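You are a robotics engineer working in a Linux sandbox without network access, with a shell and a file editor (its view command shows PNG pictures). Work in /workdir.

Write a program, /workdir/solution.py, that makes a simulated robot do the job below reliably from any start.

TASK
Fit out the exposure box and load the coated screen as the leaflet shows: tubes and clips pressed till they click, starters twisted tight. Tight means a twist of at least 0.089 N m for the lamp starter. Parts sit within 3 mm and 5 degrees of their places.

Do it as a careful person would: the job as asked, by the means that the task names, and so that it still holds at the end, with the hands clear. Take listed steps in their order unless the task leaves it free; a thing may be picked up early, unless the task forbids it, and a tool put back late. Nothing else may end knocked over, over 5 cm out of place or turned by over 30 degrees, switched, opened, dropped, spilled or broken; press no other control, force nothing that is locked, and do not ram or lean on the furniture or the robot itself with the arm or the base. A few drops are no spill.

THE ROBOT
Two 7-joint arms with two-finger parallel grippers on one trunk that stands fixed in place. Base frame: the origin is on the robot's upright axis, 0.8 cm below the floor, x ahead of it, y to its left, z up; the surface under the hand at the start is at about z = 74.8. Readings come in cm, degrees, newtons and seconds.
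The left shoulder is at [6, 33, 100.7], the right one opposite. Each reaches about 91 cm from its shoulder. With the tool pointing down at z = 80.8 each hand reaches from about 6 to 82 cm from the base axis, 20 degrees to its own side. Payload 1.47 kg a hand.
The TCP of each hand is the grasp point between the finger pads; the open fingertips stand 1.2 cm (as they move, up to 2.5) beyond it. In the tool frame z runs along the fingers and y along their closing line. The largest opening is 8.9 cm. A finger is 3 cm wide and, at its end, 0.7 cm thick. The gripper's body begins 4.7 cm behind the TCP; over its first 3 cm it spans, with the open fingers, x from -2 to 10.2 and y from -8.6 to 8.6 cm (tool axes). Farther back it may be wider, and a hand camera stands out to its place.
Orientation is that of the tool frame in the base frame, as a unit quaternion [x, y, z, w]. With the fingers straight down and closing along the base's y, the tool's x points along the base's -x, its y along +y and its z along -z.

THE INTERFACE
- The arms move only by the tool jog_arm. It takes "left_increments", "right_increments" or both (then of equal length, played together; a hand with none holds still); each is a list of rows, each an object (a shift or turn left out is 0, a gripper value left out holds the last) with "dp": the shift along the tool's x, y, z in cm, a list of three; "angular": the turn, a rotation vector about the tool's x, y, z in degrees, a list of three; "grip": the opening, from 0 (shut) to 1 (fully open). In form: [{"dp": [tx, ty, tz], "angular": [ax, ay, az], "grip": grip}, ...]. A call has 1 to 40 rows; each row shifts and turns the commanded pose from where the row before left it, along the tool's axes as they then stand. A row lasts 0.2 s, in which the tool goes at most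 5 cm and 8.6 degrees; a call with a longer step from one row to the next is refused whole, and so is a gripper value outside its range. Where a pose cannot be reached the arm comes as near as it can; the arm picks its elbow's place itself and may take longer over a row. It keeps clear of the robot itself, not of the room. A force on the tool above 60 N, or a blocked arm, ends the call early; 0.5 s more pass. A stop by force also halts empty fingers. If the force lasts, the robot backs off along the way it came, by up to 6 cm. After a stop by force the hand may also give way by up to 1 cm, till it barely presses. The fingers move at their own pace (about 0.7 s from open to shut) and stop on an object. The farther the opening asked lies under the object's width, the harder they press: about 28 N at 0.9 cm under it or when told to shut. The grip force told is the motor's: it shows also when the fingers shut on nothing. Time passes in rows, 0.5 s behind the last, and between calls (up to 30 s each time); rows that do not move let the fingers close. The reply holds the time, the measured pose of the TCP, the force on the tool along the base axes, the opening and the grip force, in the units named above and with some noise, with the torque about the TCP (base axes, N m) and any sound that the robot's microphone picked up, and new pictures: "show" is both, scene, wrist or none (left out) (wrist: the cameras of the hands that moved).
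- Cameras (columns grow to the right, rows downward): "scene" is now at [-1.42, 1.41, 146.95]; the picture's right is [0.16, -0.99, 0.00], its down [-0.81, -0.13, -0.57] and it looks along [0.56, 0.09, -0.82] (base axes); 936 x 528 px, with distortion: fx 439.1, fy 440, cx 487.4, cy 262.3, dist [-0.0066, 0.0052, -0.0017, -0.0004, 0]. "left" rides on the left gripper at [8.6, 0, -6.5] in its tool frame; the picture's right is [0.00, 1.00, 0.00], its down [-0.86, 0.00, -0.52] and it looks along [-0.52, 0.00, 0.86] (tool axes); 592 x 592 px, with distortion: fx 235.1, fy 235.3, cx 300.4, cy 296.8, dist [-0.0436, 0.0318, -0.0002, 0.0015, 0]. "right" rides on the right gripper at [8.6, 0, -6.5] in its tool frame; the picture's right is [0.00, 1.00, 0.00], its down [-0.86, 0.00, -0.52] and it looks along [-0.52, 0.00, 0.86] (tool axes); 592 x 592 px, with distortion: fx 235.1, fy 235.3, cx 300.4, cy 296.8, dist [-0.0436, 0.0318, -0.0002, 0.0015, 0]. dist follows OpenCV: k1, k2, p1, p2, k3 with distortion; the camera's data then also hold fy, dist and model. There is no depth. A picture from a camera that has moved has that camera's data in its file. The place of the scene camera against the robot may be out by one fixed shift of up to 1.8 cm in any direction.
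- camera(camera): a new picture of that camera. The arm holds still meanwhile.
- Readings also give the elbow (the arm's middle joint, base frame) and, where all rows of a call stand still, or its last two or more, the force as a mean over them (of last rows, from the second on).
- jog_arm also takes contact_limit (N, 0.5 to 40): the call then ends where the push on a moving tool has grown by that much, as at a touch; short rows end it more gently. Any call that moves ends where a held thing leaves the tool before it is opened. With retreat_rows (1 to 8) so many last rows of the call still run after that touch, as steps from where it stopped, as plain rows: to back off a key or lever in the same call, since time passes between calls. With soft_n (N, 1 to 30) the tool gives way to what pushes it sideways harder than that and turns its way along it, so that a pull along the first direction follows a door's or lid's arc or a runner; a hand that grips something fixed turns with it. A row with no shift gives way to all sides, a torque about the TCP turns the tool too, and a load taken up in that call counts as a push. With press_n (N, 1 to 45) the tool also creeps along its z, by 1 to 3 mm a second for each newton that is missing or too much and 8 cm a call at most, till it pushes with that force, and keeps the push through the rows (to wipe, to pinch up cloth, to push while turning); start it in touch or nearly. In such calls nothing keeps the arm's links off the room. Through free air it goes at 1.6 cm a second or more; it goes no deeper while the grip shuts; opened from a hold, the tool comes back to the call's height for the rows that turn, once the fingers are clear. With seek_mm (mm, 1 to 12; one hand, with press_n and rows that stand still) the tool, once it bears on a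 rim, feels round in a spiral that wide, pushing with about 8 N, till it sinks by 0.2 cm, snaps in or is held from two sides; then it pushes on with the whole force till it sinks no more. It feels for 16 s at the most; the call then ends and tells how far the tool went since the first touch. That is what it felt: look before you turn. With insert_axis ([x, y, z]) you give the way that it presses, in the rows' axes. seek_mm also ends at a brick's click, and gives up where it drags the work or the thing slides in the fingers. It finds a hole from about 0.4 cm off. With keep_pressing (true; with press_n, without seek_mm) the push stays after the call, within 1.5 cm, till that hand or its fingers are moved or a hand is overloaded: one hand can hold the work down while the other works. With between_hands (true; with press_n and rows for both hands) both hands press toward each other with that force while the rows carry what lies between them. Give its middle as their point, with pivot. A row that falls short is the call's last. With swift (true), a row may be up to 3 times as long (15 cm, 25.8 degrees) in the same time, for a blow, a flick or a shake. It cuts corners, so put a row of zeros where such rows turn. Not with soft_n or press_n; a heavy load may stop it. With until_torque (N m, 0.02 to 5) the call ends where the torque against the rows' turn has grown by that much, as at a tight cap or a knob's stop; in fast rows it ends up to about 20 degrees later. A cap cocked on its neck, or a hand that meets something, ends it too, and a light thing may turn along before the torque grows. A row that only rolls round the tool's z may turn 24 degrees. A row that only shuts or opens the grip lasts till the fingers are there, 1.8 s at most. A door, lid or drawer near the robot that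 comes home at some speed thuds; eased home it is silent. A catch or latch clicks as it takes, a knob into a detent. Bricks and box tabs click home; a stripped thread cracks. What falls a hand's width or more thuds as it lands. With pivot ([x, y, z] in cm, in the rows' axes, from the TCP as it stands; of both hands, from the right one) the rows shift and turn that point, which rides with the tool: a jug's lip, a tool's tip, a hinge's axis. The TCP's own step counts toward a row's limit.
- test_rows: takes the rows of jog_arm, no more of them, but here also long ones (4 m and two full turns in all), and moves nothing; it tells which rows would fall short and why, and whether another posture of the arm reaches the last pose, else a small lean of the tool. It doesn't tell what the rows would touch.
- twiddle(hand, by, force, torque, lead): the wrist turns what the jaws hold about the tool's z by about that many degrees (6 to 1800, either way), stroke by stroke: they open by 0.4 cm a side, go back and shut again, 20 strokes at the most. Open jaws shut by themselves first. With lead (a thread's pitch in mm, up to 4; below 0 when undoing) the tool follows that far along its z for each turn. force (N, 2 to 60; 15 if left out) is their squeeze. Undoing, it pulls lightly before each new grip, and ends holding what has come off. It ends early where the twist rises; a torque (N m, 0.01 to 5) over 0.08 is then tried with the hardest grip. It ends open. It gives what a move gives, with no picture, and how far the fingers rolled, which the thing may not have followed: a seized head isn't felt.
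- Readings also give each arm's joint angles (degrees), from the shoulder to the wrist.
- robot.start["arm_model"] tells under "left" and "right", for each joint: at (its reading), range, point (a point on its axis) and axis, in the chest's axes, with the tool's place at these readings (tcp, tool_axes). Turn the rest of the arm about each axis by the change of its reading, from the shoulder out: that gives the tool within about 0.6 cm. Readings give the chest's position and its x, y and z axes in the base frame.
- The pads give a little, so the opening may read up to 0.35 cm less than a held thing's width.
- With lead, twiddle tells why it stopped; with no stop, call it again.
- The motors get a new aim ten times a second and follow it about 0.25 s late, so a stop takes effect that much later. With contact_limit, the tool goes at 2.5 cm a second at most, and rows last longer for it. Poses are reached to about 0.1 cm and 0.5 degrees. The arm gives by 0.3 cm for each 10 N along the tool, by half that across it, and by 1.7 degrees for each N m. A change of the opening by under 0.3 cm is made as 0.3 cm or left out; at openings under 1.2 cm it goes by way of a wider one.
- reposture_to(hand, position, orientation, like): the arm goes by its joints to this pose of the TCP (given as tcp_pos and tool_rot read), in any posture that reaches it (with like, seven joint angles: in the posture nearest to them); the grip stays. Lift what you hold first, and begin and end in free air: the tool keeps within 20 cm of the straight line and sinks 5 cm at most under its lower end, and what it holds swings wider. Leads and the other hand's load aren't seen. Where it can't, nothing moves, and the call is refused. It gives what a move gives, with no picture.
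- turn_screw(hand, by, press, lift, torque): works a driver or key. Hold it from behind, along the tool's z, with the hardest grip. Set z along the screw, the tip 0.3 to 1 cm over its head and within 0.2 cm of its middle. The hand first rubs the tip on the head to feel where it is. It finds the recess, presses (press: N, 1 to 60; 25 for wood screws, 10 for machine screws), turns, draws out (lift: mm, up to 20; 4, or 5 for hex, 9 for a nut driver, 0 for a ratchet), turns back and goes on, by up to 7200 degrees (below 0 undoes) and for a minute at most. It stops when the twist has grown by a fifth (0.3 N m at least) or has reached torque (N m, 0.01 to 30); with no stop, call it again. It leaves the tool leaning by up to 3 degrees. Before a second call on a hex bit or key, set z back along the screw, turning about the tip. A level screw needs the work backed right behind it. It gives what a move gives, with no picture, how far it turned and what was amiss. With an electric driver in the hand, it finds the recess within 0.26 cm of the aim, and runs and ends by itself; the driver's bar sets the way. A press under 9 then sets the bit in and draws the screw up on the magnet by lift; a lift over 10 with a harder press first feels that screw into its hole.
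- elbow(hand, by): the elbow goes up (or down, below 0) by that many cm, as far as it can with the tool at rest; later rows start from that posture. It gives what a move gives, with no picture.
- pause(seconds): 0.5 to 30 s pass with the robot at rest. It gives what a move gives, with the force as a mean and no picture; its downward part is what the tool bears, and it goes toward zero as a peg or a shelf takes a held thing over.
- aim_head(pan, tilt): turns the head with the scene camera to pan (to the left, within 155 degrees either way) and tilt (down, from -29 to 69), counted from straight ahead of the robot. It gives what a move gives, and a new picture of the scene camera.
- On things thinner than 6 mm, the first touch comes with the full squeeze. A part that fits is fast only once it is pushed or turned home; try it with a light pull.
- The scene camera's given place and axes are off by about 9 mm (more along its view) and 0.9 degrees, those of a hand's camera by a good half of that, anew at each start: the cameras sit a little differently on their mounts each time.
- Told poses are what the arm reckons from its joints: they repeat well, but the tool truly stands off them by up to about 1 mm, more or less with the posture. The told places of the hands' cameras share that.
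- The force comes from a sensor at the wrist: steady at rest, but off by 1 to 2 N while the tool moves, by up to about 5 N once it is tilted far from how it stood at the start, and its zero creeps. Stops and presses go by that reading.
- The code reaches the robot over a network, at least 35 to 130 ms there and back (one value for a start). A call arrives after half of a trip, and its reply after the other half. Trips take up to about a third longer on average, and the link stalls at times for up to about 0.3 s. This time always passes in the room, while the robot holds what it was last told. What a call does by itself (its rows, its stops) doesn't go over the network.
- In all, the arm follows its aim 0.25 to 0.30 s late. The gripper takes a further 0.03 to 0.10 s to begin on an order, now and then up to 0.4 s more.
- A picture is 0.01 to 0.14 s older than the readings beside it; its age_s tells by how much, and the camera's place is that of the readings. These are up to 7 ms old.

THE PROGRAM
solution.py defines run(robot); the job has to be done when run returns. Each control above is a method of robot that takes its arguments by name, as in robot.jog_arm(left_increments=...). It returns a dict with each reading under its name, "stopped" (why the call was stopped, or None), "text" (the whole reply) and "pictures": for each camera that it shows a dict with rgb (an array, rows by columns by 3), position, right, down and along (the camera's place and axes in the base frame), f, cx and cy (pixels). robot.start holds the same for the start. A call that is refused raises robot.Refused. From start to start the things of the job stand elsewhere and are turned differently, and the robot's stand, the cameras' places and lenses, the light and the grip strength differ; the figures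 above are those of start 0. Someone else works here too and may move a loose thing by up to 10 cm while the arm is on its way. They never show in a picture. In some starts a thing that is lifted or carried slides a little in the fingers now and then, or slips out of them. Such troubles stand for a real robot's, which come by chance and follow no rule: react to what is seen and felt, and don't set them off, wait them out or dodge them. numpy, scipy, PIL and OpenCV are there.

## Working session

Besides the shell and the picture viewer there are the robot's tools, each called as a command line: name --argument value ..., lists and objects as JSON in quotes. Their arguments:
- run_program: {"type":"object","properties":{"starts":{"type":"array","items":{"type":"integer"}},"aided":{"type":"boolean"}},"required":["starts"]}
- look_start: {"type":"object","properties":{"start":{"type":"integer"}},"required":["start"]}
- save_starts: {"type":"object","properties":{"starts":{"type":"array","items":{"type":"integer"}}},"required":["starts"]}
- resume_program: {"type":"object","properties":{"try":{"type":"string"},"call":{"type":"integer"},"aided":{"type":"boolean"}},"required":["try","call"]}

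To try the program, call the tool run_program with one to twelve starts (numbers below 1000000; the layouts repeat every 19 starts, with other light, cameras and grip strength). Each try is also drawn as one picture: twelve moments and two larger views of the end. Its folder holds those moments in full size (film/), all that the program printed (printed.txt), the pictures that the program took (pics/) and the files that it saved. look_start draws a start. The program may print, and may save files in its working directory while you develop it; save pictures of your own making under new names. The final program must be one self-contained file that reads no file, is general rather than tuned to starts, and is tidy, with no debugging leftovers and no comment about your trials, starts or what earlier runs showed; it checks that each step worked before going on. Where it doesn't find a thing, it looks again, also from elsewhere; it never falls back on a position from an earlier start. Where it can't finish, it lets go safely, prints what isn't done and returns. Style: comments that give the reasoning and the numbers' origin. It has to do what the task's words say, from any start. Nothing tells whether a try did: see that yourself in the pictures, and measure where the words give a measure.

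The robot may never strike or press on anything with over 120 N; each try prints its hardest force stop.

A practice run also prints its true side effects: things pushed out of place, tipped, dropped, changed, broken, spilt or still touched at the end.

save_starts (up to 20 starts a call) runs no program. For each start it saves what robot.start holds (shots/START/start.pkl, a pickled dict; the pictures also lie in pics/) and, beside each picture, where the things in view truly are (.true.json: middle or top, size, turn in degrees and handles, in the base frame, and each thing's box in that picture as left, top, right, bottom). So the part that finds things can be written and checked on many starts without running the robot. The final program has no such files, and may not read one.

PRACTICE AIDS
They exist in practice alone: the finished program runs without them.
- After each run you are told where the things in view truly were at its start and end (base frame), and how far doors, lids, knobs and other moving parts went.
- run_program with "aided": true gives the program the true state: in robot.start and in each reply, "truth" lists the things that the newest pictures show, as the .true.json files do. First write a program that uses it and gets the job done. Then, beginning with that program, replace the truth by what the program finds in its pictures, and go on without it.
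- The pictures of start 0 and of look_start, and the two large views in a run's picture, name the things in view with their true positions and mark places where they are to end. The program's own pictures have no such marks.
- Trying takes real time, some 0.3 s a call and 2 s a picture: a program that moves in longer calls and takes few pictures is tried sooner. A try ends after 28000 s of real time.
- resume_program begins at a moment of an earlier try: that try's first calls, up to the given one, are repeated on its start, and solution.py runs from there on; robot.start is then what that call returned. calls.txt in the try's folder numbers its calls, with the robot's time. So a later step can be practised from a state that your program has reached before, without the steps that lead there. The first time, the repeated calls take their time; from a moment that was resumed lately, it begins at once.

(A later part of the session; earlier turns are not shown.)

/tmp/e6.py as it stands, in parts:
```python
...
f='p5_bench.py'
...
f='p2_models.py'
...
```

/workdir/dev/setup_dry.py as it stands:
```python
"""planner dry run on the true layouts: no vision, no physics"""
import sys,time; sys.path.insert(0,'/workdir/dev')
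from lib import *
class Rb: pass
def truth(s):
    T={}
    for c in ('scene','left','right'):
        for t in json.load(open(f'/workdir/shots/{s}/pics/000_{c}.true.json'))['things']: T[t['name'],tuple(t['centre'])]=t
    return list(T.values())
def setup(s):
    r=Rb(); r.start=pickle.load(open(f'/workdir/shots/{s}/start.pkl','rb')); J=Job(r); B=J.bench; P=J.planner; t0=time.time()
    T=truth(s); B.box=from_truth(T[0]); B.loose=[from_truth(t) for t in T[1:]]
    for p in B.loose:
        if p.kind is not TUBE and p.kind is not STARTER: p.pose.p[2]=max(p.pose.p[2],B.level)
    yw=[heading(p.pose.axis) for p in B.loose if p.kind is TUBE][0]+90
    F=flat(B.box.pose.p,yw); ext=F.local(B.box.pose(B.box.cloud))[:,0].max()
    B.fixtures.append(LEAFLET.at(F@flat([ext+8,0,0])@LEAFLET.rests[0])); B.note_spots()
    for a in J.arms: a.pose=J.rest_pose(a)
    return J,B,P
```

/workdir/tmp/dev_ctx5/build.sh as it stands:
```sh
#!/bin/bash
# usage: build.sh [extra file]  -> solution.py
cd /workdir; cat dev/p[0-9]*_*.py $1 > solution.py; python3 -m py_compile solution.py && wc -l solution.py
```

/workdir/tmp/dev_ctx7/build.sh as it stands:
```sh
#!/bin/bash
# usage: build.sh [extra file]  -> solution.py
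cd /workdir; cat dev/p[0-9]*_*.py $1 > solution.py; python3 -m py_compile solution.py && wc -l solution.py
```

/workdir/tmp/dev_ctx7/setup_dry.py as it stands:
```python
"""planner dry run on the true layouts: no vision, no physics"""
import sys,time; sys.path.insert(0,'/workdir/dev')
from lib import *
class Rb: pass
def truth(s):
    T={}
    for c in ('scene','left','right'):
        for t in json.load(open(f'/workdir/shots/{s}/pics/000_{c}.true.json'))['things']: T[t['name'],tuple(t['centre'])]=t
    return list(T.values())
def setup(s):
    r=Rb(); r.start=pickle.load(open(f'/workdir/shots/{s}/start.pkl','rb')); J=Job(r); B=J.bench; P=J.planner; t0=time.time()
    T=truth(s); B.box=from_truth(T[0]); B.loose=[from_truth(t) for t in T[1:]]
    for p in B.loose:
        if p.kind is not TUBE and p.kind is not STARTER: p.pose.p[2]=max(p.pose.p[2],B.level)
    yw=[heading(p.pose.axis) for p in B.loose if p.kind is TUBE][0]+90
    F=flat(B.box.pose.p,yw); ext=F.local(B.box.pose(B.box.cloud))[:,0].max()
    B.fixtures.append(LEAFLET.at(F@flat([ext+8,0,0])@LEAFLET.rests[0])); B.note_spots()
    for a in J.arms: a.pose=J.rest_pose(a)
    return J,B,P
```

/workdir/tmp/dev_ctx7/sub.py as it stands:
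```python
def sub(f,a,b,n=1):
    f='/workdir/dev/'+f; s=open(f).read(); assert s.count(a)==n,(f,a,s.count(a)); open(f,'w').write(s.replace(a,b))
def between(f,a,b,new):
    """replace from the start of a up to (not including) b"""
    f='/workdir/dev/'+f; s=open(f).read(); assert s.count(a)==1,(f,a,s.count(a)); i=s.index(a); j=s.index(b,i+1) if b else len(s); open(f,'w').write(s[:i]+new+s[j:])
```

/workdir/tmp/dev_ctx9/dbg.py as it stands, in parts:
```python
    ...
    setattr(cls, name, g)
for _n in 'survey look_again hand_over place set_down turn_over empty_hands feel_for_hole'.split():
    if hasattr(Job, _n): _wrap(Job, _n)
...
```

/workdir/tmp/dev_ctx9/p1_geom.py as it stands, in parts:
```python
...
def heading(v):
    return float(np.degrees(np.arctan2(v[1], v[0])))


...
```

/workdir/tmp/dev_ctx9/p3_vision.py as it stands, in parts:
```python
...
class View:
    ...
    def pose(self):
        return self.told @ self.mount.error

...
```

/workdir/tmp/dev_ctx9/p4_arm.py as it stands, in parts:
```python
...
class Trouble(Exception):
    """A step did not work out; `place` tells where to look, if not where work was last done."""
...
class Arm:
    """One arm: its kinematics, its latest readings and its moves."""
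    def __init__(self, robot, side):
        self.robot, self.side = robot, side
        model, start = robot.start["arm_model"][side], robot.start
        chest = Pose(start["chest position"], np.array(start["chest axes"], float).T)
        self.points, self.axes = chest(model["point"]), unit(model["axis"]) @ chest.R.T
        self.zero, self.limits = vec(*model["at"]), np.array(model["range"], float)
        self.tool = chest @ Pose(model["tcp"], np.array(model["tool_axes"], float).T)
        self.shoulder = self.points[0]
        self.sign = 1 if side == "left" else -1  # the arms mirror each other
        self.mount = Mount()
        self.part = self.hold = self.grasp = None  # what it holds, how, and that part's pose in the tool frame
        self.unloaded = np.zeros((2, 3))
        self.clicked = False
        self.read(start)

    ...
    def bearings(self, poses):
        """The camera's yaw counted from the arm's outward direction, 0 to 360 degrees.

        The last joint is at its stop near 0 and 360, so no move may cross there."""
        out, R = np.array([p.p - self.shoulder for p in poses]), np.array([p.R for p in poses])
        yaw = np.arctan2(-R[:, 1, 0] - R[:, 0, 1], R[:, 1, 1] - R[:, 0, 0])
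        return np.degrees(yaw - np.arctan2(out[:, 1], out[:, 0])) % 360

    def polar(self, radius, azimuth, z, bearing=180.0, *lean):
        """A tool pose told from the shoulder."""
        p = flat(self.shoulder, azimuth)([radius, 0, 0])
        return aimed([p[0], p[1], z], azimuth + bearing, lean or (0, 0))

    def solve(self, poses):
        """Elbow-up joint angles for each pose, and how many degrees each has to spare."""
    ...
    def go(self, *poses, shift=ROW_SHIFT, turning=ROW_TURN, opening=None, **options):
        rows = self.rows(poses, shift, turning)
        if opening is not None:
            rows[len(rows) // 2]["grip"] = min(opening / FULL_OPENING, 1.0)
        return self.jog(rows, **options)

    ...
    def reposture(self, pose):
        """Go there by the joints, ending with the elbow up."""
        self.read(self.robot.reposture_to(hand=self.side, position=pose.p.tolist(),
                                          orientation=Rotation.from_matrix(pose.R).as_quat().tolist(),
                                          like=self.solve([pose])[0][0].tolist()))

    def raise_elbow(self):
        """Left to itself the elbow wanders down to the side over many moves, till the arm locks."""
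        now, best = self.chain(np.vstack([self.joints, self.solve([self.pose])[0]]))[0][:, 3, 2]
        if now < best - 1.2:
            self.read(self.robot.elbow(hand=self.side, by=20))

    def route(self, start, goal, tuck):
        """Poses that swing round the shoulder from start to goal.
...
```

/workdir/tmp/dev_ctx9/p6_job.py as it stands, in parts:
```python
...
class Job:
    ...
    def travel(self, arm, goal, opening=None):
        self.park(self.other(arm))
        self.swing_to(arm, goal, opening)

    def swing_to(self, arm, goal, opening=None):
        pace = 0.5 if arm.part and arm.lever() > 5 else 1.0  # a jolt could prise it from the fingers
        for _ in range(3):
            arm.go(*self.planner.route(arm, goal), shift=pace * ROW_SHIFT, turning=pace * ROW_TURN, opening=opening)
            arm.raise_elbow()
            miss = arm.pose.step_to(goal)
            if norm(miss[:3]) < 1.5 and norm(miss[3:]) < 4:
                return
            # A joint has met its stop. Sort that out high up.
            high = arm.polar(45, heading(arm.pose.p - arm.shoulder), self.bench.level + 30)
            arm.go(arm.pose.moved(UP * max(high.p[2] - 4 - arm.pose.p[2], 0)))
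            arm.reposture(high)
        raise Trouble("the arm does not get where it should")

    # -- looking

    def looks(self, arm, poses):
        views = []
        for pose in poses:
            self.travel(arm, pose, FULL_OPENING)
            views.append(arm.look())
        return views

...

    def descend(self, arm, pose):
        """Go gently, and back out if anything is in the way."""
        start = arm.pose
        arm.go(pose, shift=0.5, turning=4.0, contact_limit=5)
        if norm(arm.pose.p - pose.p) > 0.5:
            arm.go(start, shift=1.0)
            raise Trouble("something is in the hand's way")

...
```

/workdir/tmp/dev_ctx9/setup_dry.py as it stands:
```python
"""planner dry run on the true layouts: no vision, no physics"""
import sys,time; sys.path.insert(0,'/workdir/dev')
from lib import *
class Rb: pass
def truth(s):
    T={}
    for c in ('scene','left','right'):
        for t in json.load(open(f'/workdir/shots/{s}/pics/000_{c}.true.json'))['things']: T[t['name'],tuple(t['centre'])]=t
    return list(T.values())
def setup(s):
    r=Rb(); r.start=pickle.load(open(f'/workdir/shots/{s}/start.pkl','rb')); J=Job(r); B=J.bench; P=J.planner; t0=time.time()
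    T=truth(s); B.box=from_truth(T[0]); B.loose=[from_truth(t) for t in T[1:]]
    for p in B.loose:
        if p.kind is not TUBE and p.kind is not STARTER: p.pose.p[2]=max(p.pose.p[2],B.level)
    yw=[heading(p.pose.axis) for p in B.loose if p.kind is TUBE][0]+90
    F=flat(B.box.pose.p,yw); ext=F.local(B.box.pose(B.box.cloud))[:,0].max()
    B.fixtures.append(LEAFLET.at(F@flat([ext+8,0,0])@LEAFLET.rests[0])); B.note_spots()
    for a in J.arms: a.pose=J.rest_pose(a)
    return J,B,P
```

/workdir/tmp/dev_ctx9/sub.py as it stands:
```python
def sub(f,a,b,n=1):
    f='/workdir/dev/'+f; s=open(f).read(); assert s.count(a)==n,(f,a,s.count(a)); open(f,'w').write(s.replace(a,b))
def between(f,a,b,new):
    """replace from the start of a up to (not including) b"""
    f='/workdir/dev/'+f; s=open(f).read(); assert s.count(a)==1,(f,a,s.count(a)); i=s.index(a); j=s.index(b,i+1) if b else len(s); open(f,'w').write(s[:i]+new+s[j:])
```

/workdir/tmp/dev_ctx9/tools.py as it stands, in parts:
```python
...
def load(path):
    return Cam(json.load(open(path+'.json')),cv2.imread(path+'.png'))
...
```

```bash
cd /workdir && ls runs/039_start77; sed -n '484,494p;545,552p' runs/039_start77/calls.txt | cut -c1-200; ls runs/039_start77/pics | head -5; python3 - <<'E'
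import sys; sys.path.insert(0,'dev')
from setup_dry import *
J,B,P=setup(1)
np.set_printoptions(precision=1,suppress=True)
for a in J.arms:
    print(a.limits.tolist())
    for r in (28,32,36,40,45):
        print(r,a.solve([a.polar(r,45*a.sign,106.3)])[0])
E
cat runs/039_start77/pics/$(ls runs/039_start77/pics | grep json | sed -n 30p) | head -c 900
```

```text
calls.txt
film
film.png
fits.pkl
log.txt
pics
printed.txt
solution.py
484 768.6 s jog_arm
485 769.7 s jog_arm
486 770.9 s jog_arm
487 772.1 s jog_arm
488 773.2 s jog_arm
489 774.2 s jog_arm
490 775.5 s jog_arm
491 783.4 s jog_arm
492 784.7 s elbow
493 787.2 s jog_arm
494 788.0 s jog_arm
545 859.2 s jog_arm
546 867.0 s jog_arm
547 867.9 s elbow
548 872.5 s jog_arm
549 873.6 s elbow
550 874.4 s jog_arm
551 876.0 s jog_arm
552 878.7 s jog_arm
000_left.json
000_left.png
000_right.json
000_right.png
000_scene.json
[[-175.0, 175.0], [-116.0, 118.0], [-175.0, 175.0], [-3.0, 181.0], [-175.0, 175.0], [-95.0, 178.0], [-175.0, 175.0]]
28 [[-45.  -39.2   0.  135.   -0.   84.2   0. ]]
32 [[-45.  -31.1   0.  129.8  -0.   81.3   0. ]]
36 [[-45.  -23.2   0.  123.9  -0.   79.3   0. ]]
40 [[-45.  -15.4   0.  117.1  -0.   78.3   0. ]]
45 [[-45.   -5.8   0.  107.5  -0.   78.2   0. ]]
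[[-175.0, 175.0], [-116.0, 118.0], [-175.0, 175.0], [-3.0, 181.0], [-175.0, 175.0], [-95.0, 178.0], [-175.0, 175.0]]
28 [[-45.  -39.2   0.  135.    0.   84.2  -0. ]]
32 [[-45.  -31.1   0.  129.8   0.   81.3  -0. ]]
36 [[-45.  -23.2   0.  123.8   0.   79.3  -0. ]]
40 [[-45.  -15.4   0.  117.1   0.   78.3  -0. ]]
45 [[-45.   -5.8   0.  107.5   0.   78.2  -0. ]]
{"position": [57.8, 35.4, 103.58], "right": [-0.0205, -0.9998, -0.0093], "down": [-0.856, 0.0127, 0.5167], "along": [-0.5164, 0.0185, -0.8561], "f": 235.1, "cx": 300.4, "cy": 296.8, "fy": 235.3, "dist": [-0.0436, 0.0318, -0.0002, 0.0015, 0], "model": "radial", "age_s": 0.02}
```

```bash
cd /workdir && grep -n -B3 -A5 -E "TEXT.*out of reach" data/036_start64/log.txt | cut -c1-200; cat dev/x4.py | head -40; cat > dev/x5.py <<'E'


def run(robot):
    np.set_printoptions(precision=1, suppress=True, linewidth=200)
    print([k for k in robot.start])
    import pickle
    robot.start.setdefault("arm_model", pickle.loads(MODEL))
    arm = Arm(robot, "right")
    print(arm.pose.p, arm.joints, arm.bearings([arm.pose]), Arm(robot, "left").pose.p)
    def attempt(name, f):
        try:
            f(); print(name, 'ok', arm.pose.p, arm.joints); return True
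        except robot.Refused as e:
            print(name, 'REFUSED', e, arm.pose.p, arm.joints)
    az = heading(arm.pose.p - arm.shoulder)
    high = arm.polar(50, az, 105.5)
    attempt('go', lambda: arm.go(*arm.route(arm.pose, high, 99)))
    print(arm.solve([high]))
    if not attempt('re', lambda: arm.reposture(high)):
        attempt('elbow', lambda: arm.raise_elbow())
        if not attempt('re', lambda: arm.reposture(high)):
            high = arm.polar(50, -20, 105.5)
            attempt('go', lambda: arm.go(*arm.route(arm.pose, high, 99)))
            attempt('re', lambda: arm.reposture(high))
E
python3 - <<'E'
import pickle
m=pickle.load(open('/workdir/shots/1/start.pkl','rb'))['arm_model']
open('/workdir/dev/x5.py','a').write('\nMODEL=%r\n'%pickle.dumps(m))
E
dev/build.sh dev/x5.py
```

```text
366-[473 823 p60]    => w 1.78 F [-0.5 -0.4  0.6] j [ 150.  -60. -144.   68.  -35.   62.   23.]
367-[474 824 p60]   => True WEIGHT pane clip 0.0 w 1.78
368-[474 824 p60]  place opt(right c0.0 lean0 op3.4 [43.46 22.49 80.3 ]) P[-11.   -13.1    6.72]
369:[475 828 p60]   TEXT right hand out of reach, approached as far as the arm can: row 15 (row 15: joint 1 at its end (1 is at the shoulder); short by 0.7 cm and 1.0 degrees)
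370:[477 830 p60]   TEXT right hand out of reach, approached as far as the arm can: row 1 (row 1: joint 1 at its end (1 is at the shoulder); short by 2.5 cm and 0.0 degrees)
371-[477 830 p60]   reposture P[ 44.61  -9.93 103.58]
372-[480 839 p61]   in hand pane clip step [0.05 0.   0.02] [-0.  0.  0.] share 0.85 was err [0.07 0.07 0.16] now err [0.09 0.12 0.14]
373-[480 839 p61]   fit exposure box 1 step [ 0.   -0.03  0.04  0.   -0.    0.  ] share 0.76 err [0.02 0.02 0.02]
374-[482 842 p62]   in hand pane clip step [0.06 0.   0.02] [-0.  0.  0.] share 0.77 was err [-0.02  0.09  0.11] now err [0.02 0.15 0.08]
375-[482 842 p62]   fit exposure box 2 step [-0.    0.    0.01  0.   -0.   -0.02] share 0.75 err [0.02 0.02 0.03]

np.set_printoptions(linewidth=200, precision=2, suppress=True)
def run(robot):
    job = Job(robot); a = job.arms[0]; p0 = a.pose
    def say(r): print(r['time_s'], p0.step_to(a.pose), a.push, a.moment, a.clicked, (r['stopped'] or '')[:50])
    say(a.jog([STILL] * 3))
    a.grip(2.6); a.go(p0.moved(2.2 * UP), shift=1); a.grip(0); a.tare()
    print(a.press(p0.moved(1.6 * UP), 3))
    for k in range(14):
        a.bear(2.5); print(p0.step_to(a.pose), a.push, a.moment, a.clicked)
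        if a.clicked: return
    for force in (44, 52):
        a.shove(force); print(force); say(a.jog([STILL] * 2))
        if a.clicked: return
1904 solution.py
```

resume_program --try "runs/039_start77" --call 606 --aided true

```text
start 77: the program ran to its end; ended at 959 s after 2 calls; force stops 0; side effects: ex clip1 is still touched; picture: runs/040_start77/film.png
truly, at the start (base frame, cm): exposure box middle [48.7, 20.7, 77.2], turned -91.0 degrees; acrylic pane middle [43.5, 61.4, 75.4], turned -91.0 degrees; coated screen middle [75.7, 64.3, 74.9], turned 64.0 degrees; pressure pad middle [71.3, -18.8, 76.6], turned 77.0 degrees; steel weight middle [67.8, 0.6, 76.8], turned 97.0 degrees; steel weight middle [55.5, -10.9, 77.0], turned 155.0 degrees; lamp tube middle [33.3, -13.9, 75.1], turned -91.0 degrees; lamp tube middle [38.0, -14.0, 75.1], turned -91.0 degrees; lamp tube middle [42.7, -14.1, 75.1], turned -91.0 degrees; lamp starter middle [49.0, -2.8, 75.7], turned 89.0 degrees; lamp starter middle [48.8, -8.2, 75.7], turned 89.0 degrees; lamp starter middle [47.1, -11.5, 74.9], turned 80.0 degrees; pane clip middle [41.0, 0.3, 74.7], turned 119.0 degrees; pane clip middle [48.4, -25.8, 74.8], turned 89.0 degrees; pane clip middle [59.0, -19.7, 74.8], turned -143.0 degrees; pane clip middle [60.0, -29.7, 74.6], turned 161.0 degrees
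truly, at the end (base frame, cm): exposure box middle [48.7, 20.7, 77.2], turned -91.0 degrees; acrylic pane middle [48.6, 20.8, 81.0], turned -91.0 degrees; coated screen middle [75.7, 64.3, 74.9], turned 64.0 degrees; pressure pad middle [71.3, -18.8, 76.6], turned 77.0 degrees; steel weight middle [67.8, 0.6, 76.8], turned 97.0 degrees; steel weight middle [55.4, -10.9, 77.0], turned 155.0 degrees; lamp tube middle [48.7, 23.7, 76.4], turned -91.0 degrees; lamp tube middle [54.9, 23.6, 76.4], turned -91.0 degrees; lamp tube middle [42.5, 23.9, 76.4], turned -91.0 degrees; lamp starter middle [42.2, 8.7, 77.1], turned 57.0 degrees; lamp starter middle [48.4, 8.6, 77.1], turned 87.0 degrees; lamp starter middle [54.6, 8.4, 77.1], turned -11.0 degrees; pane clip middle [40.9, 0.3, 74.7], turned 118.0 degrees; pane clip middle [38.2, 4.5, 103.1], turned 32.0 degrees; pane clip middle [35.3, 10.1, 80.9], turned -99.0 degrees; pane clip middle [60.0, -29.7, 74.6], turned 162.0 degrees
['stopped', 'text', 'time_s', 'left_tcp_pos', 'left_tool_rot', 'left_force', 'left_moment', 'left_grip_width', 'left_grip_force', 'left_joint angles', 'left_elbow', 'right_tcp_pos', 'right_tool_rot', 'right_force', 'right_moment', 'right_grip_width', 'right_grip_force', 'right_joint angles', 'right_elbow', 'right hand out of reach, approached as far as the arm can', "right joints allow a turn about the tool's z of", 'chest position', 'chest axes', 'head pan, tilt', 'truth', 'pictures', 'arm_model']
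[47.4 15.4 89. ] [175.3 -70.1 -92.8  89.3 -72.7  76.   13.1] [201.5] [ 28.7  55.7 106.4]
go ok [ 38.5   5.  105.5] [162.4 -52.  -75.1  93.7 -50.4  99.2  35.2]
(array([[49.5,  4. ,  0. , 97.7, -0. , 78.3, -0. ]]), array([55.7]))
re ok [ 38.5   5.  105.5] [55.   4.1 -5.9 97.7  0.5 78.4 -0.5]
```

```bash
cd /workdir && export OMP_NUM_THREADS=1 OPENBLAS_NUM_THREADS=1 && python3 - <<'E'
import sys; sys.path.insert(0,'dev')
from sub import *
sub('p6_job.py','''        self.swing_to(arm, goal, opening)

''','''        self.swing_to(arm, goal, opening)
        # Passing the upright, the upper arm may turn over, which brings the first joint near its stop.
        if abs(arm.joints[2]) > 90 and not arm.part:
            self.unwind(arm)
            self.swing_to(arm, goal)

''')
between('p6_job.py','''            # A joint has met its stop. Sort''','''    # -- looking''','''            self.unwind(arm)
        raise Trouble("the arm does not get where it should")

    def unwind(self, arm):
        """Get the joints away from their stops. With the upper arm upright, that hardly moves the hand."""
        high = arm.polar(50, heading(arm.pose.p - arm.shoulder), self.bench.level + 31)
        arm.go(*self.planner.route(arm, high))
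        with contextlib.suppress(self.robot.Refused):
            arm.reposture(high)

''')
sub('p6_job.py','''    def descend(self, arm, pose):
        """Go gently, and back out if anything is in the way."""
        start = arm.pose
        arm.go(pose, shift=0.5, turning=4.0, contact_limit=5)
''','''    def descend(self, arm, pose):
        """Go gently, and back out if anything is in the way. A tipped pane may come to rest on its far edge."""
        start = arm.pose
        arm.go(pose, shift=0.5, turning=4.0, contact_limit=5 + (arm.part.weight if arm.part and arm.part.tip else 0))
''')
E
grep -n -E "tip |tip_up|TROUBLE|lay_in|check_laid|pick acr|=====" runs/039_start70/log.txt | sed -n '3,30p' | cut -c1-200; grep -h -A1 -E "^\S+ \S+ \S+ +tip " data/03[569]_start*/log.txt | grep "=> F" | awk '{print $5,$6,$7,$8,$9}' | paste - - - - | head -20
```

```text
287:[528 882 p53]  ===== acrylic pane
288:[528 882 p53]  pick acrylic pane@[55.49 50.02 73.7 ] opt(left c2.1 lean15 op2.8 [55.49 50.02 73.7 ]) opt(left c4.2 lean15 op2.8 [62.29  8.94 79.28])
343:[544 914 p55]   tip_up left 58.00 0.42
344:[545 915 p55]    tip left P[55.53 49.94 73.73] 52.58 0.42
346:[546 921 p55]    => tip 53 F [-1.12  0.54 -9.36] M [0.04 0.24 0.11] w 1.19
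350:[549 930 p56]   tip left P[62.29  8.94 79.28] 10.00 0.42
355:[553 940 p57]   TROUBLE something is in the hand's way
358:[554 942 p57]   tip left P[62.38  9.02 79.62] 1.00
368:[565 964 p60]  pick acrylic pane@[62.11  8.95 79.29] opt(left c4.1 lean15 op2.8 [62.11  8.95 79.29]) opt(left c4.1 lean15 op2.8 [62.18  8.92 79.28])
423:[579 990 p62]   tip_up left 58.00 0.42
424:[580 991 p62]    tip left P[62.15  8.96 79.3 ] 58.00 0.42
426:[581 998 p62]    => tip 58 F [-1.62  1.17 -9.57] M [-0.02  0.18  0.19] w 1.23
430:[584 1002 p63]   tip left P[62.18  8.92 79.28] 10.00 0.42
436:[592 1017 p65]   lay_in left P[51.74 10.78 82.68]
440:[616 1048 p65]   check_laid left acrylic pane@[62.21  8.92 79.29] P[0.  0.  6.2]
443:[619 1052 p67]  ===== pane clip
564:[761 1277 p83]  ===== coated screen
579:[784 1321 p88]   lay_in left P[68.36  7.96 82.94]
583:[807 1349 p88]   check_laid left coated screen@[62.26  8.98 79.91] P[0.  0.  0.5]
586:[810 1353 p90]  ===== pressure pad
597:[813 1365 p91]   TROUBLE the pressure pad is not where it was
618:[844 1430 p98]   lay_in right P[61.46  9.14 86.09]
622:[863 1454 p98]   check_laid right pressure pad@[62.31  9.02 79.97] P[ 0.   -0.    0.17]
625:[866 1458 p100]  ===== steel weight
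639:[889 1490 p104]   lay_in right P[61.02  1.07 89.74]
643:[898 1501 p104]   check_laid right steel weight@[61.12  1.13 82.95] P[-8.  0.  3.]
660:[923 1551 p110]   lay_in left P[63.17 16.77 90.1 ]
664:[933 1563 p110]   check_laid left steel weight@[63.52 16.94 83.01] P[ 8. -0.  3.]
F [ 2.45 -2.41 -6.9	F [ 0.49 -0.7 -7.94]	F [ 0.46 -0.01 -6.27]	F [-0.66 -0.41 -2.6 ]
F [-0.72 0.43 -4.37] M	F [-0.82 -0.17 -3.46] M	F [-0.07 -0.22 -5.17] M	F [-0.4 -0.6 -4.67] M
F [-0.24 0.1 -5.91] M	F [ 1.1 0.61 -4.4	F [-0.24 -0.71 -6.7 ]	F [ 0.36 -0.5 -6.01]
F [-0.24 -0.51 -6.9 ]	F [-0.34 -0.3 -3.01] M	F [-0.82 -0.29 -7.13] M	F [-0.5 -0.5 -5.09] M
F [-0.2 -0.36 -7.25] M	F [-0.19 0.76 -5.16] M	F [ 0.4 -0.3 -4.73]	F [-0. -0.3 -3.92] M
F [-0.29 -0.09 -9.04] M	F [-0.11 0. -6.42] M	F [-0.46 0.38 -6.17] M	F [-0.34 -0.42 -5.75] M
F [ -0.05 0.27 -12.23]	F [-0.46 -0.57 -8.39] M	F [ 0.58 0.36 -6.08]	F [-1.76 0.58 -3.05] M
F [ 0.28 0.42 -6.09]	F [-1.7 -0.53 -3.43] M	F [-1.12 0.54 -9.36] M	F [-1.18 0.22 -5.84] M
F [-5.71 1.11 -3.9 ]	F [-1.62 1.17 -9.57] M	F [-1.09 0.32 -5.17] M	F [ 0.02 -0.48 -4.88]
F [ 0.38 0.84 -3.29]	F [-0.23 0.2 -6.61] M	F [ 0.24 -0.08 -4.22]	F [ 0.4 0.1 -3.1]
F [-0.01 0.12 -3.79] M	F [ 0.14 -0.1 -6.76]	F [ 0.1 -0.2 -4.34]	
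```

```bash
cd /workdir && sed -i "s/for _n in 'survey look_again hand_over/for _n in 'unwind survey look_again hand_over/" dev/dbg.py && dev/build.sh dev/dbg.py
```

```text
1999 solution.py
```

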